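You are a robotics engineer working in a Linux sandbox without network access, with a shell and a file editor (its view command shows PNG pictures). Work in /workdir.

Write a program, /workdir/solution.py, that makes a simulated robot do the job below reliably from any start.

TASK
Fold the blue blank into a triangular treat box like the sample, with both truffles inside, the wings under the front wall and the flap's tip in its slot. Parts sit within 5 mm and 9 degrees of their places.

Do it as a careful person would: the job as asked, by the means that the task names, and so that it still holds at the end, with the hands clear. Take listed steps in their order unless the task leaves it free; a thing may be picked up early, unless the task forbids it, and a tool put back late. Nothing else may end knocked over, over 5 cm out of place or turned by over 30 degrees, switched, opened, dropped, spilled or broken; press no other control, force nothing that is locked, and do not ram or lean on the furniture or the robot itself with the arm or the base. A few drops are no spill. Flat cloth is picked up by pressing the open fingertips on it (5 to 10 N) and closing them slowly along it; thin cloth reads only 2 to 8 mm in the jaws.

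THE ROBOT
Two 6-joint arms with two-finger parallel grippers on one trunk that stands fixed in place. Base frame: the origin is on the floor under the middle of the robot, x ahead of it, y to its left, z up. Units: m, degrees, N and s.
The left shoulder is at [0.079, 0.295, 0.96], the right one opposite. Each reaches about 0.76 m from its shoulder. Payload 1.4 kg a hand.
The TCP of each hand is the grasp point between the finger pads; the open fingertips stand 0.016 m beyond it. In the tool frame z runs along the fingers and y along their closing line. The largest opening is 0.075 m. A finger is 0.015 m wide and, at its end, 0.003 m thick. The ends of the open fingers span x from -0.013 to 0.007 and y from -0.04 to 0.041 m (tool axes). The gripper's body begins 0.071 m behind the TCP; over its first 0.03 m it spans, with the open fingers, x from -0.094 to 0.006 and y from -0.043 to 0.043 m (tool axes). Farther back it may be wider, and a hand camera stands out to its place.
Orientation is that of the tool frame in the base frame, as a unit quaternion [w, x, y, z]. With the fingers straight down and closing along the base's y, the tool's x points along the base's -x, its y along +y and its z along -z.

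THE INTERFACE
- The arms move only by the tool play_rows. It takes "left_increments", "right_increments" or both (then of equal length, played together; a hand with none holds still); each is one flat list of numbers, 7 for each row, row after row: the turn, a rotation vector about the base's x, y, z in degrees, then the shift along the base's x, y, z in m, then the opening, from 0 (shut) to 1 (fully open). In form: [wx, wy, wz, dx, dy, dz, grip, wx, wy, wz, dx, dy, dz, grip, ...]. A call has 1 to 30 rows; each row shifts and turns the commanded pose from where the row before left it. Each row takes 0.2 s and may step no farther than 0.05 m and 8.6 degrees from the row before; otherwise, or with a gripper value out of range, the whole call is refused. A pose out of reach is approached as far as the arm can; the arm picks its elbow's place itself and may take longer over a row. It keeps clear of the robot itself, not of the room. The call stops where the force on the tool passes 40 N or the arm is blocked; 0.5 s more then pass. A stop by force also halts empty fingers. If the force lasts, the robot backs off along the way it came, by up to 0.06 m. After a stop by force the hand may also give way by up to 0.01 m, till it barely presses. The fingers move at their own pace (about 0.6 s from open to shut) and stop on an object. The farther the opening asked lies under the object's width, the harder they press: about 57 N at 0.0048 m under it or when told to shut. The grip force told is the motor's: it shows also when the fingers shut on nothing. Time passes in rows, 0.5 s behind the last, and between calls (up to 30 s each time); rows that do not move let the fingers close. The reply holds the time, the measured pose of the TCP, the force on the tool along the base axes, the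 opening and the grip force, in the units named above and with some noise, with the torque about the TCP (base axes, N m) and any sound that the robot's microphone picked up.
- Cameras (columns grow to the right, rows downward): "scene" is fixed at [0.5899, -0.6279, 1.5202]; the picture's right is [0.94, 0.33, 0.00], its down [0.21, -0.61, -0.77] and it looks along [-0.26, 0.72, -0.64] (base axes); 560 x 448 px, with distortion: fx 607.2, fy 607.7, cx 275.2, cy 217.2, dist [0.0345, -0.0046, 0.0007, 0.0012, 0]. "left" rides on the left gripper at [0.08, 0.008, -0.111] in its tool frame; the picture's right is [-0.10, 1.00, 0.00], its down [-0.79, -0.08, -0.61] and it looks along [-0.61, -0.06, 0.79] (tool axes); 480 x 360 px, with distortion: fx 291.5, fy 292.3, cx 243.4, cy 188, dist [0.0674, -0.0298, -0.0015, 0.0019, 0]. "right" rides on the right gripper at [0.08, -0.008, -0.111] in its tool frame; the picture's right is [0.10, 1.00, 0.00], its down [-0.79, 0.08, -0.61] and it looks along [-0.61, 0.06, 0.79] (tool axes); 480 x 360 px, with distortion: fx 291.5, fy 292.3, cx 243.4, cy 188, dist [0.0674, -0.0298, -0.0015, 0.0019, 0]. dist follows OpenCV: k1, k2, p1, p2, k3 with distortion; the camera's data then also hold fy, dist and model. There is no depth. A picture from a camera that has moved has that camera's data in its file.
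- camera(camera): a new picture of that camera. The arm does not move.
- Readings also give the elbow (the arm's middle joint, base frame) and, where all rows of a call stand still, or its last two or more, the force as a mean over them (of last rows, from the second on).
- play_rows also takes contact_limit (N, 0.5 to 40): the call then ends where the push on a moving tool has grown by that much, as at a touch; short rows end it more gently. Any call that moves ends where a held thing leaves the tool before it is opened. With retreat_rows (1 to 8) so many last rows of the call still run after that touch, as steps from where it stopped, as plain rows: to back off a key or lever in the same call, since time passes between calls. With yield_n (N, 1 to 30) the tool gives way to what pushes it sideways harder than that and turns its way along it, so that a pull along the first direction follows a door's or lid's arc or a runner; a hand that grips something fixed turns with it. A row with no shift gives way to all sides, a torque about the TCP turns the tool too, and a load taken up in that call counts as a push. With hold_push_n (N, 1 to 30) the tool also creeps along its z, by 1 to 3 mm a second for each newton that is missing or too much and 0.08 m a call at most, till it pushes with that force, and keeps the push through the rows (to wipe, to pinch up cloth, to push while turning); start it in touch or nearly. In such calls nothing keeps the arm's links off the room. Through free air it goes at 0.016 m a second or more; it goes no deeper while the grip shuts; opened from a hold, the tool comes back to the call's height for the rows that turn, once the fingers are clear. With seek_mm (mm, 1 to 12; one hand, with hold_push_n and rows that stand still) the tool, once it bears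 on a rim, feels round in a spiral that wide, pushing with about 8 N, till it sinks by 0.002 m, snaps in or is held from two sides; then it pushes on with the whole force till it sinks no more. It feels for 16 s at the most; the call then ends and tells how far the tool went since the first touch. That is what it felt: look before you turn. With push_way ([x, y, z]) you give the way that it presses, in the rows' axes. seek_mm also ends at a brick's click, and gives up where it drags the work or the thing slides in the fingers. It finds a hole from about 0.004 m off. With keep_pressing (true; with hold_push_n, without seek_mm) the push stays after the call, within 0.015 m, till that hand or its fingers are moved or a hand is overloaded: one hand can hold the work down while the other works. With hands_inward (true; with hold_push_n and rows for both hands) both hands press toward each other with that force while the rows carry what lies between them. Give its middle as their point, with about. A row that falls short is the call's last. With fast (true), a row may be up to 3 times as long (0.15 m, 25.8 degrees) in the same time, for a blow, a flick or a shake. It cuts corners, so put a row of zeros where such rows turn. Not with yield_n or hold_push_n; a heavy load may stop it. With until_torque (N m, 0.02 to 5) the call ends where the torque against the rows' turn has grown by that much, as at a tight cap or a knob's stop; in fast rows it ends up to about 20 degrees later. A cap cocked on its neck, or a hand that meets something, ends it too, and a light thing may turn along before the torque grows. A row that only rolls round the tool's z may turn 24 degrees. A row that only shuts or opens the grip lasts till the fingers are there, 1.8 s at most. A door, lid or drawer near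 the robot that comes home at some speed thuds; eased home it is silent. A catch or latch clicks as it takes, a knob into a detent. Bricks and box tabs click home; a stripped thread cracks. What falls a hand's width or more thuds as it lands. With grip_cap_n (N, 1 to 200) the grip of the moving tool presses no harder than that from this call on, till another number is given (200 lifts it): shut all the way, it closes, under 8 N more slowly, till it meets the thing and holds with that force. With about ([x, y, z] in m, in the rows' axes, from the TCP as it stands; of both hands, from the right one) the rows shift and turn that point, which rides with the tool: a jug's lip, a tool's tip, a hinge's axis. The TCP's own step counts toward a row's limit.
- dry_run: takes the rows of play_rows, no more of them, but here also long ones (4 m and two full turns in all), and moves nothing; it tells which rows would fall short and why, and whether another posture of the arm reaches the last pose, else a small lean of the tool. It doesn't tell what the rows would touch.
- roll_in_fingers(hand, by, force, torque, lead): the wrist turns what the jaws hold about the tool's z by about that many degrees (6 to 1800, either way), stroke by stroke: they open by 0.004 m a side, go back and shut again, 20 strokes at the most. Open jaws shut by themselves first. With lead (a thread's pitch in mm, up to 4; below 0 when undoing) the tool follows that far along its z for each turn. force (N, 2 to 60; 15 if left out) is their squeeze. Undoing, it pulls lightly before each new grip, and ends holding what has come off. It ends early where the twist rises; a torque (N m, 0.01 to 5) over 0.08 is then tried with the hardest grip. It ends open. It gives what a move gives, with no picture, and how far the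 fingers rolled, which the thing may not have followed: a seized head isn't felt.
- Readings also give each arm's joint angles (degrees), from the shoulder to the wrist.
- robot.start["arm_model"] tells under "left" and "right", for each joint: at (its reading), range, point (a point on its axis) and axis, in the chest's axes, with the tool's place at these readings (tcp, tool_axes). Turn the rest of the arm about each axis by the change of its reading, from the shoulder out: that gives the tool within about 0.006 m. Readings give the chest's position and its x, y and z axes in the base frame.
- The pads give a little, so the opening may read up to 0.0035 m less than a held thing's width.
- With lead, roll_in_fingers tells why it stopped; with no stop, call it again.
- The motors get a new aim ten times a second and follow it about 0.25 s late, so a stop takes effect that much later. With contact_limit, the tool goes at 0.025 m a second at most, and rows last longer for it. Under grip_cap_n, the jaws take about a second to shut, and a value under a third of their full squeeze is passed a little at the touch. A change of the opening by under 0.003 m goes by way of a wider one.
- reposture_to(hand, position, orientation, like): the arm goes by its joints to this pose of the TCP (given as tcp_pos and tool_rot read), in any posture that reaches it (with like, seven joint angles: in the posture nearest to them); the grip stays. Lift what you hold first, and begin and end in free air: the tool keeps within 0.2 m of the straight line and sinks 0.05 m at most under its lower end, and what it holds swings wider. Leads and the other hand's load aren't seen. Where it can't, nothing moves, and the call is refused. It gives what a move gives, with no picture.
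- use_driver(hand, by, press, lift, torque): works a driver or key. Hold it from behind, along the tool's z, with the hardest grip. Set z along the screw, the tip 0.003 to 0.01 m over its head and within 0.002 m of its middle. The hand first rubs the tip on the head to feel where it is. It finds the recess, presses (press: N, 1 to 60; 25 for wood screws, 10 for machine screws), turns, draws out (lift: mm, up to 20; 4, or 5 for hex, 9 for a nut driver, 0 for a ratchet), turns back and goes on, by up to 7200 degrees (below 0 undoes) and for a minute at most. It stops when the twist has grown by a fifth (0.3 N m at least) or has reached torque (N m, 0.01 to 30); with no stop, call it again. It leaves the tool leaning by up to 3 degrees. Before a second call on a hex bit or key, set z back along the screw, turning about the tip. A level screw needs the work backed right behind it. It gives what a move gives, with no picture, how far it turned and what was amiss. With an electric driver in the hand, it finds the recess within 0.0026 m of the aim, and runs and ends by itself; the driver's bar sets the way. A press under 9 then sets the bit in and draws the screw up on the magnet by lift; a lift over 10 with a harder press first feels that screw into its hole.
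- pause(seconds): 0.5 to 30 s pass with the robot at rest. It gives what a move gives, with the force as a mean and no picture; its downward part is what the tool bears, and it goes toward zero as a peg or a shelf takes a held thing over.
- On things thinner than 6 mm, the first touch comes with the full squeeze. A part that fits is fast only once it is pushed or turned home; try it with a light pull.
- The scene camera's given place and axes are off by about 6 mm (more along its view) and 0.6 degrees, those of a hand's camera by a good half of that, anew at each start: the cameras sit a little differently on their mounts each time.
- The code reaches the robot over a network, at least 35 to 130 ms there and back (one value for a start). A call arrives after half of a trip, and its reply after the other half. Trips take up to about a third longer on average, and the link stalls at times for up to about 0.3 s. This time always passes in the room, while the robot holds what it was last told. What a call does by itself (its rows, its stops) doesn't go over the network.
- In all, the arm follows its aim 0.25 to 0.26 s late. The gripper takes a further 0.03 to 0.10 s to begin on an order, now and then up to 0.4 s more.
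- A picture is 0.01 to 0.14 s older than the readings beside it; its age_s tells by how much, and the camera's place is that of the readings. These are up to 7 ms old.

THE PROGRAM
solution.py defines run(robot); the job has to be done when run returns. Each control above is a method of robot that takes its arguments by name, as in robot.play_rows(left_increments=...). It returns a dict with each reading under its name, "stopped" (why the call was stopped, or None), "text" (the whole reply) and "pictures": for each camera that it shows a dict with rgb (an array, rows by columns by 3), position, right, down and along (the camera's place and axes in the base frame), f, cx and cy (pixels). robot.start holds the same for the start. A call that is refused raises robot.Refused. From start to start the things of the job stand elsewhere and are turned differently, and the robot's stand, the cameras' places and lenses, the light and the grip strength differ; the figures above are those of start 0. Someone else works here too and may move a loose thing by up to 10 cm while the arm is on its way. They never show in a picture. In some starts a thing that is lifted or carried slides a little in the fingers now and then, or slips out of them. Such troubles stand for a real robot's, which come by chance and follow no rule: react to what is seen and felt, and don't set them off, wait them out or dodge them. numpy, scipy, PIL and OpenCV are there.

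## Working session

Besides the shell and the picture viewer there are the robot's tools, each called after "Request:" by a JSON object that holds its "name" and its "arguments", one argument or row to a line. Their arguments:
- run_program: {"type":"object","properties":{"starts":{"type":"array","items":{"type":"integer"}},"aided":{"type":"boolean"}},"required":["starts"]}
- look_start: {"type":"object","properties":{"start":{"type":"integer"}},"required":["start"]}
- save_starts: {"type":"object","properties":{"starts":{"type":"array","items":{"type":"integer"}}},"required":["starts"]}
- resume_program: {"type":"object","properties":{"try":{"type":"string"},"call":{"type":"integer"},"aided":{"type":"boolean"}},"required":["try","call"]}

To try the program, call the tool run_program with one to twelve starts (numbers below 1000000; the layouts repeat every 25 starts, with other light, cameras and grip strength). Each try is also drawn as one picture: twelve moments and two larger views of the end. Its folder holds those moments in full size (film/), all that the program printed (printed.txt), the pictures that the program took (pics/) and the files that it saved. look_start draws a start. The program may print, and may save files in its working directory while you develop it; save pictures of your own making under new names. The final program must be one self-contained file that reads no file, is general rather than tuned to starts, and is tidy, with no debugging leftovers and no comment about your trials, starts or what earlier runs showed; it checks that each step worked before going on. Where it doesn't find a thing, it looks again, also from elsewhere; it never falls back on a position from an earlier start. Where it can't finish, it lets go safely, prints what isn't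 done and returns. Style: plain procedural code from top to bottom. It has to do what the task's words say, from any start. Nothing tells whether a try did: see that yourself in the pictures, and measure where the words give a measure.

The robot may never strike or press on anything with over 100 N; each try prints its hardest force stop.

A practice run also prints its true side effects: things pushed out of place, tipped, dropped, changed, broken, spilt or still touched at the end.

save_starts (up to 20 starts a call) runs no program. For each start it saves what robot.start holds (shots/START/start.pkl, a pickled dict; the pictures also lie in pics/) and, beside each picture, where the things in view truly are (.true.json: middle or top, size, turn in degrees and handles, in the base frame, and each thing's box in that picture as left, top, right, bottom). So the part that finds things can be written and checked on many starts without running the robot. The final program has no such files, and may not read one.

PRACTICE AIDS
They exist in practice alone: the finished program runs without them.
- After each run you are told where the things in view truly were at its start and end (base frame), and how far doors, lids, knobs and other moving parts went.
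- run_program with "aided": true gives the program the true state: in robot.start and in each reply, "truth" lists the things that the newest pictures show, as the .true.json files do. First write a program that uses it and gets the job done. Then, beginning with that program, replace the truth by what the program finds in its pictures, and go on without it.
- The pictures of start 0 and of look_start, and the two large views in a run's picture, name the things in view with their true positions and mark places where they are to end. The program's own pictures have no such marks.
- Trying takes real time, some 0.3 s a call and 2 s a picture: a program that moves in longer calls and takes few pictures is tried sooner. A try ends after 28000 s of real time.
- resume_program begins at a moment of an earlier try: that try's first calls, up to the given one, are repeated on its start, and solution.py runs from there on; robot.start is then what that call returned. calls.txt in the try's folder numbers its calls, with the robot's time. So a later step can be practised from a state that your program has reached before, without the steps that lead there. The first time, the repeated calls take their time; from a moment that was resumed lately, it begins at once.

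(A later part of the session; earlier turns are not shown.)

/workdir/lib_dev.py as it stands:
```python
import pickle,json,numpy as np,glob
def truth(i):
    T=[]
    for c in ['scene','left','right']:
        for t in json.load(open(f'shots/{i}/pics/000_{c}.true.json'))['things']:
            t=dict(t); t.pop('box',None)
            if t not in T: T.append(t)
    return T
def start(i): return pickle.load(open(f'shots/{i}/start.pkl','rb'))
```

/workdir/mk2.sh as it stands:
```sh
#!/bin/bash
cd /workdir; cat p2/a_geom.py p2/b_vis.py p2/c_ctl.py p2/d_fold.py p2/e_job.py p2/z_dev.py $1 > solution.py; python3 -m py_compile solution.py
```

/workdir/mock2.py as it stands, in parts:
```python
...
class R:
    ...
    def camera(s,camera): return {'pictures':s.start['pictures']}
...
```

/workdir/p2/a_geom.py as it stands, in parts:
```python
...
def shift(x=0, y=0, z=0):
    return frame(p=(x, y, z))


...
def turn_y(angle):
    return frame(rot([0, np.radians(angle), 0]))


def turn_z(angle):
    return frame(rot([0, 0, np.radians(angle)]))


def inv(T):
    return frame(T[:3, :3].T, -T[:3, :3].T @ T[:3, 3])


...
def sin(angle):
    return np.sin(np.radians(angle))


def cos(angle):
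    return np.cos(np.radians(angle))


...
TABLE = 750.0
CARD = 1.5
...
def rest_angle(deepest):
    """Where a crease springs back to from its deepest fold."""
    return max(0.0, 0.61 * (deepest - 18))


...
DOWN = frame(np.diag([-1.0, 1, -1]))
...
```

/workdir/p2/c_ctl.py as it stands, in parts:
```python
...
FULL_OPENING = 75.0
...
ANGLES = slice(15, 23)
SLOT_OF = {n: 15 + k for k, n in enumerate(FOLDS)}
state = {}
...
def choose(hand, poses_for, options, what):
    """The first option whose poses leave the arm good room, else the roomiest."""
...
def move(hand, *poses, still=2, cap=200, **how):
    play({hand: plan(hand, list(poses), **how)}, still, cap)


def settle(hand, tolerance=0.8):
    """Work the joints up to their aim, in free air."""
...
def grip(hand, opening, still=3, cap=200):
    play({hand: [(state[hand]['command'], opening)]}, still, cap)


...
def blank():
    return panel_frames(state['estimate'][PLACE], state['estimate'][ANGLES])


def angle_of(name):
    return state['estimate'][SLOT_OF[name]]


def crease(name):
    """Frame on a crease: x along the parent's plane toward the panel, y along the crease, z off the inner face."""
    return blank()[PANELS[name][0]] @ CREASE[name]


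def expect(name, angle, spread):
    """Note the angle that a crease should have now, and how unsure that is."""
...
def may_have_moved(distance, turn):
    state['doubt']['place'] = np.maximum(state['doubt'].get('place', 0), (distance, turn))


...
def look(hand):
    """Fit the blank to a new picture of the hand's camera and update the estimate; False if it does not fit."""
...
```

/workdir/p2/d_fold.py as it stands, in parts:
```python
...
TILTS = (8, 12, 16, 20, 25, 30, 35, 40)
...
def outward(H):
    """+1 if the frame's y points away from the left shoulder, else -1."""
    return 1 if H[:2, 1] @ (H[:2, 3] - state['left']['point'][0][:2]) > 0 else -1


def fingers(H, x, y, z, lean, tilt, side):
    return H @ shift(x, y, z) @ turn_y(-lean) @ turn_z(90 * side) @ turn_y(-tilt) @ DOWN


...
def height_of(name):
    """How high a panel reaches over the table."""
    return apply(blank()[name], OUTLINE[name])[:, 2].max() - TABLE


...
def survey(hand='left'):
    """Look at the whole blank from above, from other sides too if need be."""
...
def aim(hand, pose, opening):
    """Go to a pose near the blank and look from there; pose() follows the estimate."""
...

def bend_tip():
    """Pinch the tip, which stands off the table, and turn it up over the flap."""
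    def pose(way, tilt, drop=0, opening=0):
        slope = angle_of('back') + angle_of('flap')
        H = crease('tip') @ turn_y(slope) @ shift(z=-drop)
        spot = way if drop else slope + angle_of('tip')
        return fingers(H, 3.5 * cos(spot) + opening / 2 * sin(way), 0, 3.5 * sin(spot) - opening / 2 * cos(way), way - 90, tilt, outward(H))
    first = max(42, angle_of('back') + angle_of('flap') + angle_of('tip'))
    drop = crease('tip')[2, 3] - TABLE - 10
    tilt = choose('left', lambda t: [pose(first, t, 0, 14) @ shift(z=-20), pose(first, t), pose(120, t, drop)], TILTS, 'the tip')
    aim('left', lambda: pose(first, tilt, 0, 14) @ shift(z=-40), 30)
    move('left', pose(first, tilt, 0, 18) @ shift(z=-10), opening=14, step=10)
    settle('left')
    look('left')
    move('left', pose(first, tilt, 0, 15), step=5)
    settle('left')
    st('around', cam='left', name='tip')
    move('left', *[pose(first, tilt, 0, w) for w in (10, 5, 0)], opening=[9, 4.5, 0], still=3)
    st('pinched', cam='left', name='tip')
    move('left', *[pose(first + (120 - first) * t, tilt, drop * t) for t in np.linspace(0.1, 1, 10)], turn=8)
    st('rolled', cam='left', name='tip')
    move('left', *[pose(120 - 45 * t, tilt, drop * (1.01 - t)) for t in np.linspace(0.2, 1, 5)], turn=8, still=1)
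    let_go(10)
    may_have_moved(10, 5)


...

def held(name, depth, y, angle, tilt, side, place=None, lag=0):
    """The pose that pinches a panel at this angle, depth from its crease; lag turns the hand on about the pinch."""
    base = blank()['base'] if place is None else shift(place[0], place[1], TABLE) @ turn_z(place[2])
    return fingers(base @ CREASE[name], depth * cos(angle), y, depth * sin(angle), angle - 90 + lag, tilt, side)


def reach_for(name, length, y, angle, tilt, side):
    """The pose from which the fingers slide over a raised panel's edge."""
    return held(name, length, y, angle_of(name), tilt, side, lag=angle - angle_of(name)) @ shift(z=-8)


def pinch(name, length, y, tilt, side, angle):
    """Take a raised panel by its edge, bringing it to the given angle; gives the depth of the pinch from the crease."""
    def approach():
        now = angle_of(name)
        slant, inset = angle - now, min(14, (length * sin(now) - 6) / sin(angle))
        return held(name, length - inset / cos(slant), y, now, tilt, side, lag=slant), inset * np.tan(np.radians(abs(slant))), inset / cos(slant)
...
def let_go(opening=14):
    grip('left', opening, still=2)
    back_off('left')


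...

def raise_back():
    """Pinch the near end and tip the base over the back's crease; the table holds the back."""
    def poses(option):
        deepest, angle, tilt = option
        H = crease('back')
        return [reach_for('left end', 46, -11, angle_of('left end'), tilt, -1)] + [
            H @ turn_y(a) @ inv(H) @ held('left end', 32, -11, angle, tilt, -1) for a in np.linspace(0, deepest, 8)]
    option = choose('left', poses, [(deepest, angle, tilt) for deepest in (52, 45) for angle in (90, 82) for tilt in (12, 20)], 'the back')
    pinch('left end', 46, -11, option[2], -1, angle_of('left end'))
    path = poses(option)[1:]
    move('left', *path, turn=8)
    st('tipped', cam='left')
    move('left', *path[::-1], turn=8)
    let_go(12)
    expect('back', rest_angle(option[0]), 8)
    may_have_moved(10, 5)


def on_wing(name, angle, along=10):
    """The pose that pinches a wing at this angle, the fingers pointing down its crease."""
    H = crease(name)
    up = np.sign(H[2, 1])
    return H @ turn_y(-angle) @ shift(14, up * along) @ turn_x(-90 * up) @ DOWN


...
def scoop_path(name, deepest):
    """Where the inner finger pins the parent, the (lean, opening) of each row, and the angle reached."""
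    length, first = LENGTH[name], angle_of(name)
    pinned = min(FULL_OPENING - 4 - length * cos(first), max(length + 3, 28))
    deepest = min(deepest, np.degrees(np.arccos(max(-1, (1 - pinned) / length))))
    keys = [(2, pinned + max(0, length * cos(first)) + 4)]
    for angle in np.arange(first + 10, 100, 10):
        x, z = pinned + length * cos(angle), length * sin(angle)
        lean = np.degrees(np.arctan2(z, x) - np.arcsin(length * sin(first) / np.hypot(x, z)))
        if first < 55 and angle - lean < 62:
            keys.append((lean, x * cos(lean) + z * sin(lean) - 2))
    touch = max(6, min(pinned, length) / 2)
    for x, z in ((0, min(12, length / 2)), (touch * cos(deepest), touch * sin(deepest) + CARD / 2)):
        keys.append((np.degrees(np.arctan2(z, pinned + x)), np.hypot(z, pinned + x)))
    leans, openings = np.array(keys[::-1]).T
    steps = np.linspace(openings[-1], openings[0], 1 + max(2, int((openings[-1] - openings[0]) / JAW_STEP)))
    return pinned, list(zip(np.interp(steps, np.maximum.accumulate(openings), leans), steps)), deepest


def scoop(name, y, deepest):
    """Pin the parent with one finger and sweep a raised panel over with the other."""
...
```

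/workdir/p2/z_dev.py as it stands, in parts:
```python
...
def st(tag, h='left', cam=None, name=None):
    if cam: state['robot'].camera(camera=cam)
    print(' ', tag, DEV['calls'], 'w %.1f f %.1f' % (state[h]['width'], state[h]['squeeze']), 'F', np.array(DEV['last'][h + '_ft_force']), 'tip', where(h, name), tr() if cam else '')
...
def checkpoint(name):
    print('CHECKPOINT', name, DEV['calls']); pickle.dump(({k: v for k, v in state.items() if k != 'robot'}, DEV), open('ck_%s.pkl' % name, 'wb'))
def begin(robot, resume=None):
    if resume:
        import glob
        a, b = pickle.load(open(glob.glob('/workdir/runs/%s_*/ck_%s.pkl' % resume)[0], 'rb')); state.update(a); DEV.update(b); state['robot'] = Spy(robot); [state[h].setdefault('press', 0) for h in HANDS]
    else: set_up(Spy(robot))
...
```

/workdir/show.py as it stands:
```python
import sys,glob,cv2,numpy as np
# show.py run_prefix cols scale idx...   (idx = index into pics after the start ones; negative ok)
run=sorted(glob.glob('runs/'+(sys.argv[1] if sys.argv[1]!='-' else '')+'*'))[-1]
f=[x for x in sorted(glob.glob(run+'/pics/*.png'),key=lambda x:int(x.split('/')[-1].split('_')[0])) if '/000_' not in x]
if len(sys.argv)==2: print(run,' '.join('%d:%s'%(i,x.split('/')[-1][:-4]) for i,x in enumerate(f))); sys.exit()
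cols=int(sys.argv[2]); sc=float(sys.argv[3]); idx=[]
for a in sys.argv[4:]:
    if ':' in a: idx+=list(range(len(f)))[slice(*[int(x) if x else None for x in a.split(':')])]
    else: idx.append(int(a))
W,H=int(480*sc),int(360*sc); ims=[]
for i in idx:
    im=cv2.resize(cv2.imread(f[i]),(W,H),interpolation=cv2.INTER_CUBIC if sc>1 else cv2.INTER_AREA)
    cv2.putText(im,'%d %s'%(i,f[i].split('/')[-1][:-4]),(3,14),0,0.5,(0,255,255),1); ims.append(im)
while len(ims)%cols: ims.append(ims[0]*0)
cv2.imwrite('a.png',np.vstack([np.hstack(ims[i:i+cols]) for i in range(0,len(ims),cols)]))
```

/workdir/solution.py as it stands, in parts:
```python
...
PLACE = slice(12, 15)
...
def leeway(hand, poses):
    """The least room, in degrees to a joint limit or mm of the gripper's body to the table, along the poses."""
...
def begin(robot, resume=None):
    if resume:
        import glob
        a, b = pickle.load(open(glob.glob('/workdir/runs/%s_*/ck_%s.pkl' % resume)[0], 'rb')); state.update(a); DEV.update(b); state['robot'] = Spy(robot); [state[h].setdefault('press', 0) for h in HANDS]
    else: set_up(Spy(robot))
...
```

View /workdir/a.png

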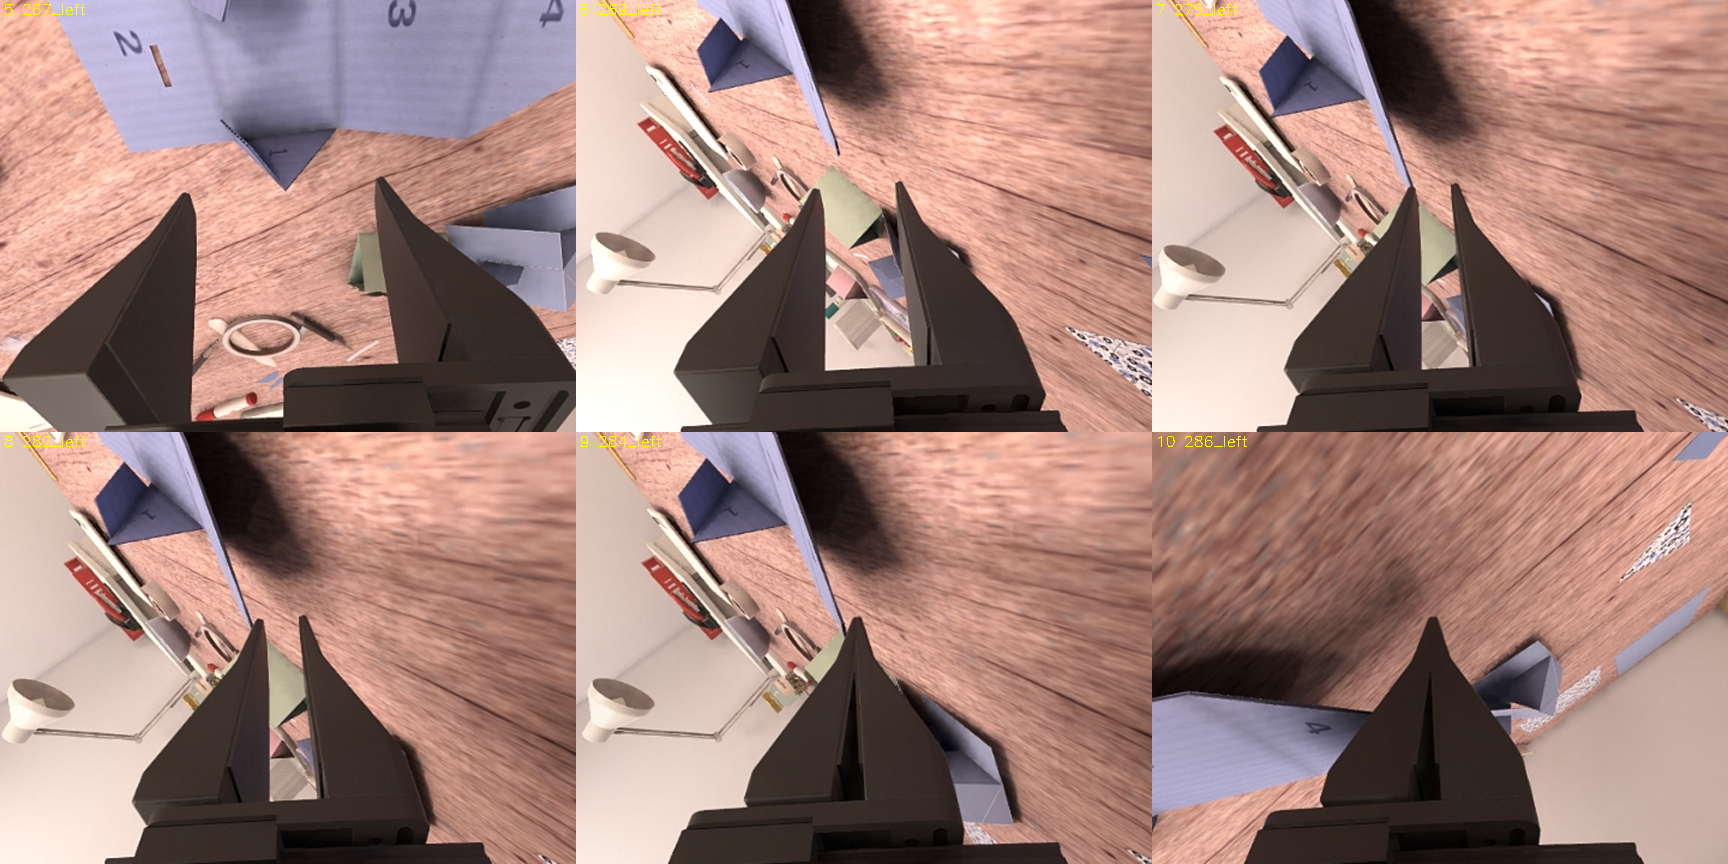

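```bash
cd /workdir
python - <<'E'
import re
s=open('p2/d_fold.py').read()
a=s.index('def bend_tip'); b=s.index('def held')
new='''def slope_of(*names):
    return sum(angle_of(n) for n in names)


def at_tip(way, tilt, drop=0, spot=None):
    """The pose that pinches the tip near its crease, the fingers at this angle to the table."""
    H = crease('tip') @ turn_y(slope_of('back', 'flap')) @ shift(z=-drop)
    spot = way if spot is None else spot
    return fingers(H, 3.5 * cos(spot), 0, 3.5 * sin(spot), way - 90, tilt, outward(H))


def inspect_tip(expected):
    """Look along the flap, where the tip stands out; gives its angle."""
    def pose(tilt):
        return at_tip(max(42, slope_of('back', 'flap') + 15), tilt) @ shift(z=-35)
    tilt = choose('left', lambda t: [pose(t)], TILTS, 'the tip')
    state['doubt'].update(flap=8, back=6)
    aim('left', lambda: pose(tilt), 30)
    expect('tip', expected, 25)
    look('left')
    return angle_of('tip')


def bend_tip():
    """Pinch the tip, which stands off the table, and turn it up over the flap."""
    def around(tilt):
        return at_tip(first, tilt, spot=slope_of('back', 'flap', 'tip'))
    first, deepest = max(42, slope_of('back', 'flap', 'tip')), 130
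    drop = crease('tip')[2, 3] - TABLE - 6
    tilt = choose('left', lambda t: [around(t) @ shift(z=-20), around(t), at_tip(deepest, t, drop)], TILTS, 'the tip')
    aim('left', lambda: around(tilt) @ shift(z=-35), 30)
    move('left', around(tilt) @ shift(z=-12), opening=16, step=10)
    settle('left')
    look('left')
    move('left', around(tilt), step=5)
    settle('left')
    st('around', cam='left', name='tip')
    grip('left', 0)
    st('pinched', cam='left', name='tip')
    move('left', *[at_tip(first + (deepest - first) * t, tilt, drop * min(1, 1.5 * t)) for t in np.linspace(0.1, 1, 12)], turn=8)
    st('rolled', cam='left', name='tip')
    move('left', *[at_tip(deepest - 40 * t, tilt, drop * (1 - t)) for t in np.linspace(0.2, 1, 5)], turn=8, still=1)
    let_go(10)
    expect('tip', rest_angle(deepest), 20)
    may_have_moved(10, 5)


'''
open('p2/d_fold.py','w').write(s[:a]+new+s[b:])
E
cat > e18.py <<'E'
def run(robot):
    begin(robot, ('050', 'back1'))
    bend_tip(); inspect_tip(65)
    checkpoint('tip1')
    if angle_of('tip') < 25: return
    scoop('tip', 0, 178); inspect_tip(95)
    checkpoint('tip2')
E
./mk2.sh e18.py
```

```text
(no output)
```

Request:
{"name": "resume_program", "arguments": {
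  "try": "runs/050_start3",
  "call": 223,
  "aided": true
}}

```text
start 3: the program ran to its end; ended at 423 s after 39 calls; force stops 0; side effects: none; picture: runs/051_start3/film.png
truly, at the start (base frame, m): blue box blank middle [0.49, 0.089, 0.751], turned 5.0 degrees; gold truffle middle [0.424, -0.15, 0.764], turned -84.0 degrees; gold truffle middle [0.43, -0.208, 0.764], turned -84.0 degrees; ruler middle [0.42, -0.58, 0.751], turned -10.0 degrees; finished sample box middle [0.481, 0.365, 0.782], turned -120.0 degrees; blue box blank tip middle [0.476, 0.244, 0.751], turned to 0.0 degrees (shut 90.0, open 0.0); kitchen scale tare button middle [0.604, -0.615, 0.769], slid to -0.0 (shut 0.0, open 0.002); blue box blank flap middle [0.479, 0.213, 0.751], turned to 0.0 degrees (shut 120.0, open 0.0); long blue card offcut middle [0.611, 0.371, 0.75], its own corners [[0.585, 0.423, 0.75], [0.61, 0.332, 0.75], [0.636, 0.356, 0.75], [0.636, 0.356, 0.75]], 100% lying open; blue box blank back middle [0.484, 0.16, 0.751], turned to 0.0 degrees (shut 120.0, open 0.0); kitchen scale middle [0.69, -0.56, 0.759], turned -90.0 degrees; blue box blank left end middle [0.421, 0.083, 0.751], turned to 0.0 degrees (shut 90.0, open 0.0); truffle dish middle [0.427, -0.179, 0.754], turned -84.0 degrees
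truly, at the end (base frame, m): blue box blank middle [0.481, 0.076, 0.751], turned -24.0 degrees; gold truffle middle [0.424, -0.15, 0.764], turned -84.0 degrees; gold truffle middle [0.43, -0.208, 0.764], turned -84.0 degrees; blue box blank tip middle [0.54, 0.208, 0.793], turned to 81.9 degrees (shut 90.0, open 0.0); blue box blank flap middle [0.53, 0.185, 0.78], turned to -0.0 degrees (shut 120.0, open 0.0); blue box blank back middle [0.509, 0.14, 0.763], turned to 19.3 degrees (shut 120.0, open 0.0); finished sample box middle [0.481, 0.365, 0.782], turned -120.0 degrees; back base flap of the blue box middle [0.699, 0.194, 0.754], turned to -0.1 degrees (shut 90.0, open 0.0); blue box blank left end middle [0.436, 0.097, 0.77], turned to 89.6 degrees (shut 90.0, open 0.0); floral paper triangle middle [0.708, 0.341, 0.75], its own corners [[0.671, 0.355, 0.75], [0.709, 0.301, 0.75], [0.709, 0.301, 0.75], [0.745, 0.367, 0.75]], 100% lying open; blue box blank right end middle [0.527, 0.057, 0.77], turned to 91.5 degrees (shut 90.0, open 0.0); blue box blank left wing middle [0.437, 0.075, 0.779], turned to 73.0 degrees (shut 90.0, open 0.0); base of the mint box middle [0.673, 0.093, 0.774], turned to -0.0 degrees (shut 0.0, open 19.0); right base tab of the blue box middle [0.725, 0.154, 0.774], turned to 90.0 degrees (shut 90.0, open 0.0); blue box blank right wing middle [0.509, 0.042, 0.779], turned to 68.9 degrees (shut 90.0, open 0.0); ruler middle [0.42, -0.58, 0.751], turned -10.0 degrees
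truly, parts that move: blue box blank tip turns from 90 (shut) to 0 (open) degrees: 0 at the start, 0 to 158 on the way, 81.9 at the end; kitchen scale tare button slides from 0 (shut) to 2 (open) mm: -0 at the start, -0 to -0 on the way, -0 at the end; blue box blank flap turns from 120 (shut) to 0 (open) degrees: 0 at the start, -0.3 to 2.5 on the way, -0 at the end; blue box blank back turns from 120 (shut) to 0 (open) degrees: 0 at the start, 0 to 50.6 on the way, 19.3 at the end; blue box blank left end turns from 90 (shut) to 0 (open) degrees: 0 at the start, 0 to 89.7 on the way, 89.6 at the end; blue box blank right wing turns from 90 (shut) to 0 (open) degrees: 69 at the start, 68.9 to 69 on the way, 68.9 at the end; blue box blank right end turns from 90 (shut) to 0 (open) degrees: 91.7 at the start, 91.5 to 91.7 on the way, 91.5 at the end; blue box blank left wing turns from 90 (shut) to 0 (open) degrees: 73.1 at the start, 73 to 73.1 on the way, 73 at the end
Ll 225 True 95/95  j [0.4 0.5 0.1] [488  89 -24] T 488 81 -24 back=23 Rend=92 Lend=90 Rwing=69 Lwing=73 ERR Rwing+5 Lwing+8
Ll 231 True 101/102  j [-0.5  0.2 -1. ] [488  89 -24] T 488 81 -24 back=23 Rend=92 Lend=90 Rwing=69 Lwing=73 ERR Rwing+5 Lwing+8
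  around 237 w 16.4 f 0.1 F [-6.2 -2.9  0.9] tip [ 5.3 -0.7  0.8] T 488 81 -24 back=23 Rend=92 Lend=90 Rwing=69 Lwing=73
  pinched 239 w 0.2 f 48.7 F [-1.   0.1  1.5] tip [ 5.2 -0.8  0.7] T 485 81 -25 t1 back=22 flap=2 tip=18 Rend=92 Lend=90 Rwing=69 Lwing=73
  rolled 241 w 0.2 f 48.6 F [-1.6  0.4  3.4] tip [-18.8   1.5 -30. ] T 479 72 -24 t16 back=20 tip=126 Rend=92 Lend=90 Rwing=69 Lwing=73
Ll 246 True 77/78  j [3.3 3.7 0.7] [483  88 -24] T 483 78 -25 back=20 tip=66 Rend=92 Lend=90 Rwing=69 Lwing=73 ERR tip+4 Rwing+5 Lwing+8
Ll 247 True 64/66  j [-0.3  0.2  0.2] [484  87 -24] T 483 78 -25 back=20 tip=66 Rend=92 Lend=90 Rwing=69 Lwing=73 ERR tip-3 Rwing+5 Lwing+8
CHECKPOINT tip1 247
Ll 249 True 116/117  j [ 1.3 -1.7 -1.6] [483  88 -24] T 483 78 -25 back=20 tip=66 Rend=92 Lend=90 Rwing=69 Lwing=73 ERR tip+29 Rwing+5 Lwing+8
  pinned 28 reach 178 255 w 31.8 f 0.0 F [-0.7 -0.8  9.8] tip [-18.   -1.9 -36.5] 
  scooped 257 w 22.8 f 0.6 F [-5.1  0.3  8.4] tip [-21.5  -1.3 -35.6] T 482 78 -24 t20 back=20 tip=158 Rend=92 Lend=90 Rwing=69 Lwing=73
Ll 261 True 76/77  j [1.8 2.3 0.1] [483  86 -24] T 481 76 -24 back=19 tip=82 Rend=92 Lend=90 Rwing=69 Lwing=73 ERR tip+17 Rwing+5 Lwing+8
Ll 262 True 69/69  j [-0.3  0.5  0.1] [483  86 -24] T 481 76 -24 back=19 tip=82 Rend=92 Lend=90 Rwing=69 Lwing=73 ERR tip-7 Rwing+5 Lwing+8
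CHECKPOINT tip2 262
```

```bash
cd /workdir; python show.py 051; python show.py 051 3 1.0 3 4 6 8 10 -1
```

```text
runs/051_start3 0:268_left 1:270_left 2:276_left 3:283_left 4:285_left 5:287_left 6:292_left 7:293_left 8:295_left 9:304_left 10:308_left 11:309_left
```

View /workdir/a.png

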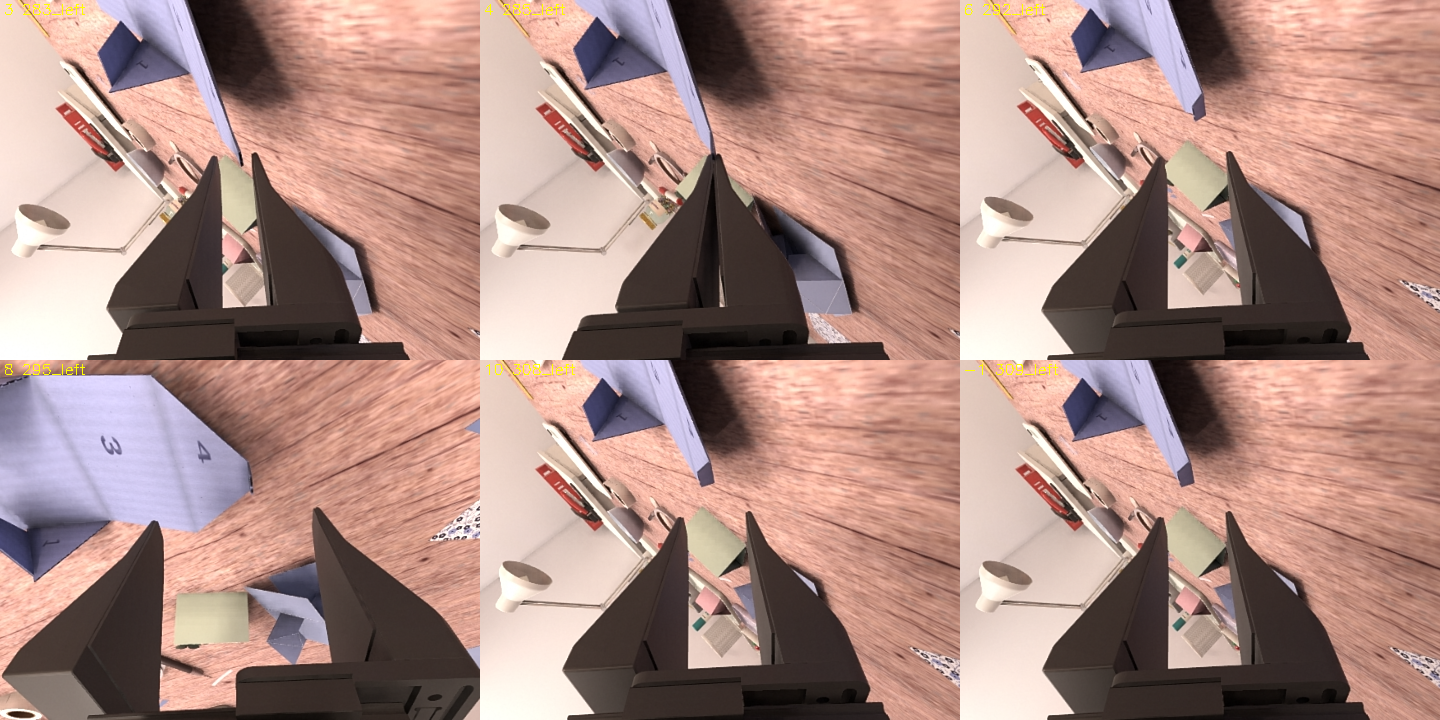

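```bash
cd /workdir
python - <<'E'
s=open('p2/d_fold.py').read()
a=s.index('def held'); b=s.index('def reach_for')
s=s[:a]+'''def held(name, depth, y, angle, tilt, side, place=None, lag=0):
    """The pose that pinches a panel at this angle, depth from its crease; lag turns the hand on about the pinch."""
    moved = np.eye(4) if place is None else shift(place[0], place[1], TABLE) @ turn_z(place[2]) @ inv(blank()['base'])
    return fingers(moved @ crease(name), depth * cos(angle), y, depth * sin(angle), angle - 90 + lag, tilt, side)


'''+s[b:]
s=s.replace("slant, inset = angle - now, min(14, (length * sin(now) - 6) / sin(angle))",
 "slant, inset = angle - now, min(14, (height_of(name) - 6) / sin(angle))")
a=s.index('def raise_back'); b=s.index('def on_wing')
s=s[:a]+'''def raise_wall(name):
    """Pinch the near end and tip the base over a long wall's crease; the table holds that wall."""
    def poses(option):
        deepest, angle, tilt = option
        H = crease(name)
        return [reach_for('left end', 46, -11, angle_of('left end'), tilt, -1)] + [
            H @ turn_y(a) @ inv(H) @ held('left end', 32, -11, angle, tilt, -1) for a in np.linspace(0, deepest, 8)]
    depths = (52, 45) if name == 'back' else (68, 60, 52)
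    option = choose('left', poses, [(deepest, angle, tilt) for deepest in depths for angle in (90, 82) for tilt in (12, 20)], 'the ' + name)
    pinch('left end', 46, -11, option[2], -1, angle_of('left end'))
    path = poses(option)[1:]
    move('left', *path, turn=8)
    st('tipped', cam='left')
    move('left', *path[::-1], turn=8)
    let_go(12)
    expect(name, rest_angle(option[0]), 8)
    may_have_moved(10, 5)


def fold_flap():
    """Pinch the raised flap beside its tip and bend it over."""
    side, start, deepest = outward(crease('flap')), max(42 - angle_of('back'), angle_of('flap')), 135 - angle_of('back')
    tilt = choose('left', lambda t: [reach_for('flap', 30, -23 * side, start, t, side)] + [
        held('flap', 16, -23 * side, a, t, side) for a in (start, 70, deepest)], TILTS, 'the flap')
    depth = pinch('flap', 30, -23 * side, tilt, side, start)
    move('left', *[held('flap', depth, -23 * side, a, tilt, side) for a in np.linspace(start, deepest, 12)], turn=8, still=3)
    st('folded', cam='left', name='flap')
    move('left', *[held('flap', depth, -23 * side, a, tilt, side) for a in np.linspace(deepest, rest_angle(deepest), 8)], turn=8)
    let_go()
    expect('flap', rest_angle(deepest), 6)
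    may_have_moved(12, 6)


'''+s[b:]
s=s.replace('''    touch = max(6, min(pinned, length) / 2)
    for x, z in ((0, min(12, length / 2)), (touch * cos(deepest), touch * sin(deepest) + CARD / 2)):''','''    touch = max(6, min(pinned, length) / 2)
    for x, z in ((0, min(12, length / 2)), (touch * cos(deepest), touch * sin(deepest) + (CARD / 2 if name != 'tip' else -1))):''')
open('p2/d_fold.py','w').write(s)
open('p2/d_shut.py','w').write('''

# ---------------------------------------------------------------- closing the box, with both hands


def polar(length, angle):
    return length * np.array([cos(angle), sin(angle)])


def at_front(angle, beyond=0, tilt=45):
    """The right hand's pose whose two open fingertips hold the front at this angle."""
    slope = 126 - tilt
    below_edge = np.interp(angle, (50, slope), (15, 30))
    corner = polar(68, angle) - polar(below_edge, max(slope, angle)) + polar(CARD / 2 - beyond, min(angle, 120) - 90)
    return crease('front') @ shift(corner[0], 0, corner[1]) @ turn_z(180) @ turn_y(-tilt) @ DOWN @ shift(x=7)


def shut_front():
    """The left hand pins the base while the right sweeps the front onto the wings and stays there."""
    def pin(tilt):
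        return fingers(crease('back'), -9, 0, 0.04 * tilt, -25, tilt, outward(crease('back')))
    tilt = choose('left', lambda t: [pin(t)], TILTS, 'the base')
    aim('left', lambda: pin(tilt) @ shift(z=-80), 30)
    move('left', pin(tilt) @ shift(z=-40), pin(tilt) @ shift(z=-6), opening=0, step=12)
    settle('left', 1.5)
    move('left', pin(tilt), press=10)
    st('pinned', cam='left')
    def before():
        return shift(*crease('front')[:3, 0] * 12) @ at_front(angle_of('front'))
    aim('right', lambda: shift(z=35) @ before(), FULL_OPENING)
    move('right', before(), step=10)
    settle('right')
    st('before', 'right', cam='right', name='front')
    move('right', *[at_front(a) for a in np.linspace(angle_of('front'), 80, 8)], step=8)
    st('half', 'right', cam='right', name='front')
    move('right', *[at_front(a) for a in np.linspace(80, 120, 6)], at_front(120, 2), step=8)
    st('shut', 'right', cam='right', name='front')
    move('right', at_front(120, 2), press=4)
    st('pressed', 'right', cam='right', name='front')
    expect('front', 120, 3)
    for name in ('left wing', 'right wing'):
        expect(name, 90, 3)
    move('left', pin(tilt) @ shift(z=-20), pin(tilt) @ shift(z=-75))
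    st('unpinned', 'right', cam='right', name='front')


def over_back(angle, tilt, lean=50, opening=FULL_OPENING):
    """The left hand's pose whose outer finger holds the back at this angle; it leans outward."""
    below_ridge = np.interp(angle, (20, 45, 90), (14, 27, 36))
    tip = polar(72.2, angle) - polar(below_ridge, max(angle, 90 - lean)) + polar(CARD / 2, angle - 90)
    x, z = tip - polar(opening / 2, -lean)
    return fingers(crease('back'), x, 0, z, -lean, tilt, outward(crease('back')))


def shut_back():
    def before(tilt):
        return shift(*crease('back')[:3, 0] * 8) @ over_back(angle_of('back'), tilt)
    tilt = choose('left', lambda t: [before(t), over_back(120, t), over_back(120, t, 25, 30)], TILTS, 'the back')
    aim('left', lambda: before(tilt) @ shift(z=-50), FULL_OPENING)
    move('left', before(tilt), step=10)
    settle('left', 1.5)
    st('before', cam='left', name='back')
    move('left', *[over_back(a, tilt) for a in np.linspace(angle_of('back'), 80, 9)], step=8)
    st('half', cam='left', name='back')
    move('left', *[over_back(a, tilt) for a in np.linspace(80, 118, 6)], step=8)
    st('up', cam='left', name='back')
    state['robot'].camera(camera='right')
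    return tilt
''')
E
sed -i 's#p2/d_fold.py#p2/d_fold.py p2/d_shut.py#' mk2.sh
cat > e19.py <<'E'
def run(robot):
    begin(robot, ('051', 'tip1'))
    scoop('tip', 0, 178); inspect_tip(95)
    expect('tip', 95, 1)
    fold_flap(); survey()
    checkpoint('flap1')
    raise_wall('front'); survey()
    checkpoint('front1')
E
./mk2.sh e19.py; cat mock2.py | head -60
```

```text
"""kinematic dry run of solution.py on the saved layouts: python mock2.py [starts]"""
import runpy,sys,numpy as np,io,contextlib
from lib_dev import *
g=runpy.run_path('solution.py'); G=g['run'].__globals__; S=G['state']
def play(rows_of,still=2,cap=0):
    G['DEV']['calls']+=1
    for h,rows in rows_of.items():
        a=S[h]; a['command'],a['opening']=rows[-1]; a['q']=a['aim'].copy(); a['width']=a['opening']; a['squeeze']=9; a['torque']=np.zeros(3); a['width']+=10*(cap==5)
def look(h): S['doubt']={}; S[h]['seen']=True; return True
ch=G['choose']
def choose(h,f,o,what):
    r=ch(h,f,o,what)
    if what!='a pose': print('%s:%s'%(what.replace('the ','')[:9],str(r).replace(' ','')),end=' ')
    return r
G.update(play=play,look=look,checkpoint=lambda n:None,st=lambda *a,**k:None,choose=choose)
class R:
    Refused=RuntimeError
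    def camera(s,camera): return {'pictures':s.start['pictures']}
for i in map(int,sys.argv[1:] or [17]):
    r=R(); r.start=start(i); S.clear(); G['DEV']['calls']=0; print('\n#',i,end=' ')
    try: g['run'](r); print('OK',G['DEV']['calls'],end='')
    except G['Trouble'] as e: print('TROUBLE',e,S['estimate'][12:15],[f.name+':'+f.line[:30] for f in __import__('traceback').extract_tb(e.__traceback__)[2:-1]],end='')
print()
```

Request:
{"name": "resume_program", "arguments": {
  "try": "runs/051_start3",
  "call": 247,
  "aided": true
}}

```text
start 3: the program crashed; ended at 447 s after 28 calls; force stops 0; side effects: none; picture: runs/052_start3/film.png
truly, at the start (base frame, m): blue box blank middle [0.49, 0.089, 0.751], turned 5.0 degrees; gold truffle middle [0.424, -0.15, 0.764], turned -84.0 degrees; gold truffle middle [0.43, -0.208, 0.764], turned -84.0 degrees; ruler middle [0.42, -0.58, 0.751], turned -10.0 degrees; finished sample box middle [0.481, 0.365, 0.782], turned -120.0 degrees; blue box blank tip middle [0.476, 0.244, 0.751], turned to 0.0 degrees (shut 90.0, open 0.0); kitchen scale tare button middle [0.604, -0.615, 0.769], slid to -0.0 (shut 0.0, open 0.002); blue box blank flap middle [0.479, 0.213, 0.751], turned to 0.0 degrees (shut 120.0, open 0.0); long blue card offcut middle [0.611, 0.371, 0.75], its own corners [[0.585, 0.423, 0.75], [0.61, 0.332, 0.75], [0.636, 0.356, 0.75], [0.636, 0.356, 0.75]], 100% lying open; blue box blank back middle [0.484, 0.16, 0.751], turned to 0.0 degrees (shut 120.0, open 0.0); kitchen scale middle [0.69, -0.56, 0.759], turned -90.0 degrees; blue box blank left end middle [0.421, 0.083, 0.751], turned to 0.0 degrees (shut 90.0, open 0.0); truffle dish middle [0.427, -0.179, 0.754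], turned -84.0 degrees
truly, at the end (base frame, m): blue box blank middle [0.48, 0.077, 0.751], turned -28.0 degrees; gold truffle middle [0.424, -0.15, 0.764], turned -84.0 degrees; gold truffle middle [0.43, -0.208, 0.764], turned -84.0 degrees; blue box blank right wing middle [0.506, 0.041, 0.78], turned to 68.9 degrees (shut 90.0, open 0.0); blue box blank right end middle [0.524, 0.054, 0.77], turned to 91.2 degrees (shut 90.0, open 0.0); blue box blank left wing middle [0.435, 0.079, 0.779], turned to 73.0 degrees (shut 90.0, open 0.0); blue box blank left end middle [0.436, 0.101, 0.77], turned to 89.5 degrees (shut 90.0, open 0.0); blue box blank tip middle [0.529, 0.17, 0.82], turned to 96.9 degrees (shut 90.0, open 0.0); blue box blank back middle [0.512, 0.138, 0.763], turned to 20.6 degrees (shut 120.0, open 0.0); blue box blank front middle [0.448, 0.016, 0.751], turned to 0.4 degrees (shut 120.0, open 0.0); blue box blank flap middle [0.529, 0.17, 0.793], turned to 60.5 degrees (shut 120.0, open 0.0); base of the mint box middle [0.673, 0.093, 0.774], turned to -0.0 degrees (shut 0.0, open 19.0); front of the mint box middle [0.696, 0.071, 0.78], turned to -0.0 degrees (shut 0.0, open 19.0); right front gusset of the mint box middle [0.697, 0.045, 0.767], turned to 0.0 degrees (shut 0.0, open -90.0); right back gusset of the mint box middle [0.693, 0.048, 0.75], turned to -0.1 degrees (shut 0.0, open 90.0); lid flap of the mint box middle [0.709, 0.066, 0.77], turned to -0.0 degrees (shut 0.0, open 130.0)
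truly, parts that move: blue box blank tip turns from 90 (shut) to 0 (open) degrees: 0 at the start, 0 to 172 on the way, 96.9 at the end; kitchen scale tare button slides from 0 (shut) to 2 (open) mm: -0 at the start, -0 to -0 on the way, -0 at the end; blue box blank flap turns from 120 (shut) to 0 (open) degrees: 0 at the start, -0.3 to 114.4 on the way, 60.5 at the end; blue box blank back turns from 120 (shut) to 0 (open) degrees: 0 at the start, 0 to 22.7 on the way, 20.6 at the end; blue box blank left end turns from 90 (shut) to 0 (open) degrees: 0 at the start, 0 to 89.6 on the way, 89.5 at the end; blue box blank right wing turns from 90 (shut) to 0 (open) degrees: 69 at the start, 68.9 to 69 on the way, 68.9 at the end; blue box blank right end turns from 90 (shut) to 0 (open) degrees: 91.7 at the start, 91.2 to 91.7 on the way, 91.2 at the end; blue box blank left wing turns from 90 (shut) to 0 (open) degrees: 73.1 at the start, 73 to 73.1 on the way, 73 at the end
Ll 249 True 88/99  j [ 1.5 -1.8 -1.4] [483  88 -24] T 483 78 -25 back=20 tip=66 Rend=92 Lend=90 Rwing=69 Lwing=73 ERR Rwing+5 Lwing+8
  pinned 28 reach 178 255 w 35.8 f 0.0 F [-6.7  1.1 10.1] tip [-17.1   2.3 -37.5] 
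  scooped 257 w 22.8 f 0.1 F [-7.5 -0.2  9.2] tip [-22.    2.9 -35.6] T 483 80 -24 t20 back=20 tip=172 Rend=92 Lend=90 Rwing=69 Lwing=73
Ll 261 True 96/96  j [-3.3 -1.4  0.1] [483  89 -25] T 483 81 -26 back=19 tip=98 Rend=92 Lend=90 Rwing=69 Lwing=73 ERR Rwing+5 Lwing+8
Ll 262 True 96/96  j [-0.2  0.2  0.2] [483  89 -25] T 483 81 -26 back=19 tip=98 Rend=92 Lend=90 Rwing=69 Lwing=73 ERR Rwing+5 Lwing+8
Ll 264 True 136/138  j [ 0.9  1.2 -0.2] [483  89 -25] T 483 81 -26 back=19 tip=98 Rend=92 Lend=90 Rwing=69 Lwing=73 ERR tip-3 Rwing+5 Lwing+3
  around 266 w 18.4 f 0.1 F [ 5.2  1.6 -1.2] tip [15.  23.8 -2.7] T 482 79 -27 back=19 tip=98 Rend=92 Lend=90 Rwing=69 Lwing=73
  pinched 268 w 1.2 f 13.2 F [10.6  3.1 -0.9] tip [12.1 22.6  5.3] T 477 78 -29 t3 back=19 flap=25 tip=97 Rend=91 Lend=90 Rwing=69 Lwing=73
  folded 270 w 1.2 f 13.5 F [-5.5  4.2  2.5] tip [-9.5 22.7 16.9] T 486 75 -24 t2 back=21 flap=114 tip=97 Rend=91 Lend=90 Rwing=69 Lwing=73
Ll 275 True 106/106  j [-0.4  2.3  1.3] [482  88 -28] T 480 77 -28 back=21 flap=60 tip=97 Rend=91 Lend=90 Rwing=69 Lwing=73 ERR Rwing+5 Lwing+3
CHECKPOINT flap1 275
Traceback (most recent call last):
  File "solution.py", line 1191, in run
    raise_wall('front'); survey()
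    ~~~~~~~~~~^^^^^^^^^
  File "solution.py", line 906, in raise_wall
    option = choose('left', poses, [(deepest, angle, tilt) for deepest in depths for angle in (90, 82) for tilt in (12, 20)], 'the ' + name)
  File "solution.py", line 399, in choose
    raise Trouble('%s is out of reach' % what)
<run_path>.Trouble: the front is out of reach
```

```bash
cd /workdir
cat > kin.py <<'E'
import runpy,sys,pickle,glob,numpy as np
g=runpy.run_path('solution.py'); G=g['run'].__globals__; S=G['state']; globals().update(G)
def load(run,name):
    a,b=pickle.load(open(glob.glob('/workdir/runs/%s_*/ck_%s.pkl'%(run,name))[0],'rb')); S.update(a); G['DEV'].update(b)
def put(r,psi,head=-25):
    S['estimate'][:12]=0; p=S['left']['point'][0][:2]+r*np.array([cos(head),sin(head)]); S['estimate'][PLACE]=(*p,head+psi)
E
cat > t1.py <<'E'
from kin import *
load('052','flap1')
for name in ('back','front'):
  for r in (420,480,540):
    for psi in (-15,0,15,30):
        put(r,psi); out=[]
        for tilt,side in ((0,-1),(12,-1),(20,-1),(25,1),(35,1)):
            H=crease(name); best=0
            for deepest in (45,52,60,68,76):
                ps=[reach_for('left end',46,-11,90,tilt,side)]+[H@turn_y(a)@inv(H)@held('left end',32,-11,90,tilt,side) for a in np.linspace(0,deepest,8)]
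                if leeway('left',ps)>6: best=deepest
            out.append(best)
        print(name,r,psi,out)
E
python t1.py
```

```text
back 420 -15 [0, 45, 52, 0, 0]
back 420 0 [52, 60, 68, 0, 0]
back 420 15 [52, 60, 68, 0, 0]
back 420 30 [0, 0, 0, 0, 0]
back 480 -15 [0, 0, 0, 0, 0]
back 480 0 [45, 52, 60, 0, 0]
back 480 15 [52, 60, 68, 0, 0]
back 480 30 [0, 0, 0, 0, 0]
back 540 -15 [0, 0, 0, 0, 0]
back 540 0 [0, 0, 45, 0, 0]
back 540 15 [52, 60, 68, 0, 0]
back 540 30 [0, 0, 0, 0, 0]
front 420 -15 [60, 45, 45, 0, 0]
front 420 0 [0, 0, 0, 76, 76]
front 420 15 [0, 0, 0, 60, 68]
front 420 30 [0, 0, 0, 45, 52]
front 480 -15 [60, 52, 45, 0, 0]
front 480 0 [45, 0, 0, 68, 76]
front 480 15 [0, 0, 0, 45, 52]
front 480 30 [0, 0, 0, 0, 45]
front 540 -15 [68, 52, 45, 0, 0]
front 540 0 [0, 0, 0, 45, 52]
front 540 15 [0, 0, 0, 0, 0]
front 540 30 [0, 0, 0, 0, 0]
```

```bash
cd /workdir && cat > t1.py <<'E'
from kin import *
load('052','flap1')
S['estimate'][ANGLES]=0
for n in ('left end','right end'): S['estimate'][SLOT_OF[n]]=90
for name in ('back','front'):
  for r in (430,530):
    print(name,r)
    for psi in range(-45,150,15):
        put(r,psi); out=[]
        for end,back in (('left end',-1),('right end',1)):
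          for tilt,side in ((-10,1),(12,1),(22,1),(25,-1),(35,-1),(45,-1)):
            H=crease(name); best=0; side*=back
            for deepest in (45,52,60,68):
                ps=[reach_for(end,46,11*back,90,tilt,side)]+[H@turn_y(a)@inv(H)@held(end,32,11*back,90,tilt,side) for a in np.linspace(0,deepest,5)]
                if leeway('left',ps)>6: best=deepest
                else: break
            out.append('%2d'%best if best else ' .')
        print('  %4d'%psi,' '.join(out[:3]),'|',' '.join(out[3:6]),'||',' '.join(out[6:9]),'|',' '.join(out[9:]))
E
time python t1.py
```

```text
back 430
   -45  .  .  . |  .  .  . ||  .  .  . |  .  .  .
   -30  .  .  . |  .  .  . ||  .  .  . |  .  .  .
   -15  . 45 52 |  .  .  . ||  .  .  . |  .  .  .
     0  . 60 68 |  .  .  . ||  .  . 52 |  .  .  .
    15  . 60 68 |  .  .  . ||  . 60 68 |  .  .  .
    30  .  .  . |  .  .  . ||  .  .  . |  .  .  .
    45  .  .  . |  .  .  . ||  .  .  . |  .  .  .
    60  .  .  . |  .  .  . ||  .  .  . |  .  .  .
    75  .  .  . |  .  .  . ||  .  .  . |  .  .  .
    90  .  .  . |  .  .  . ||  .  .  . |  .  .  .
   105  .  .  . |  .  .  . ||  .  .  . |  .  .  .
   120  .  .  . |  .  .  . ||  .  .  . |  .  .  .
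   135  .  .  . |  .  .  . ||  .  .  . |  .  .  .
back 530
   -45  .  .  . |  .  .  . ||  .  .  . |  .  .  .
   -30  .  .  . |  .  .  . ||  .  .  . |  .  .  .
   -15  .  .  . |  .  .  . ||  .  .  . |  .  .  .
     0  .  . 52 |  .  .  . ||  .  .  . |  .  .  .
    15  . 60 68 |  .  .  . ||  .  .  . |  .  .  .
    30  .  .  . |  .  .  . ||  .  .  . |  .  .  .
    45  .  .  . |  .  .  . ||  .  .  . |  .  .  .
    60  .  .  . |  .  .  . ||  .  .  . |  .  .  .
    75  .  .  . |  .  .  . ||  .  .  . |  .  .  .
    90  .  .  . |  .  .  . ||  .  .  . |  .  .  .
   105  .  .  . |  .  .  . ||  .  .  . |  .  .  .
   120  .  .  . |  .  .  . ||  .  .  . |  .  .  .
   135  .  .  . |  .  .  . ||  .  .  . |  .  .  .
front 430
   -45 68 52 45 |  .  .  . ||  . 52 45 |  .  .  .
   -30 68 52 45 |  .  .  . ||  . 52 45 |  .  .  .
   -15 68 52  . |  .  .  . || 68 52 45 | 68  .  .
     0 45  .  . | 68 68  . || 45  .  . | 52 60 68
    15  .  .  . | 52 68 68 ||  .  .  . |  . 45 52
    30  .  .  . | 45 52 60 ||  .  .  . |  .  . 45
    45  .  .  . |  . 45 52 ||  .  .  . |  .  . 45
    60  .  .  . |  .  . 52 ||  .  .  . |  .  . 45
    75  .  .  . |  .  . 45 ||  .  .  . |  .  . 45
    90  .  .  . |  .  . 45 ||  .  .  . |  .  . 45
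   105  .  .  . |  .  . 45 ||  .  .  . |  .  . 45
   120  .  .  . |  .  . 45 ||  .  .  . |  .  . 52
   135  .  .  . |  .  . 45 ||  .  .  . |  . 45 52
front 530
   -45  . 52 45 |  .  .  . ||  .  .  . |  .  .  .
   -30  . 52 45 |  .  .  . ||  .  .  . |  .  .  .
   -15 68 52 45 |  .  .  . ||  .  .  . |  .  .  .
     0 45  .  . | 52 60 68 ||  .  .  . |  .  .  .
    15  .  .  . |  .  . 45 ||  .  .  . |  .  .  .
    30  .  .  . |  .  .  . ||  .  .  . |  .  .  .
    45  .  .  . |  .  .  . ||  .  .  . |  .  .  .
    60  .  .  . |  .  .  . ||  .  .  . |  .  .  .
    75  .  .  . |  .  .  . ||  .  .  . |  .  .  .
    90  .  .  . |  .  .  . ||  .  .  . |  .  .  .
   105  .  .  . |  .  .  . ||  .  .  . |  .  .  .
   120  .  .  . |  .  .  . ||  .  .  . |  .  .  .
   135  .  .  . |  .  .  . ||  .  .  . |  .  .  .
real	0m8.761s
user	0m8.930s
sys	0m0.024s
```

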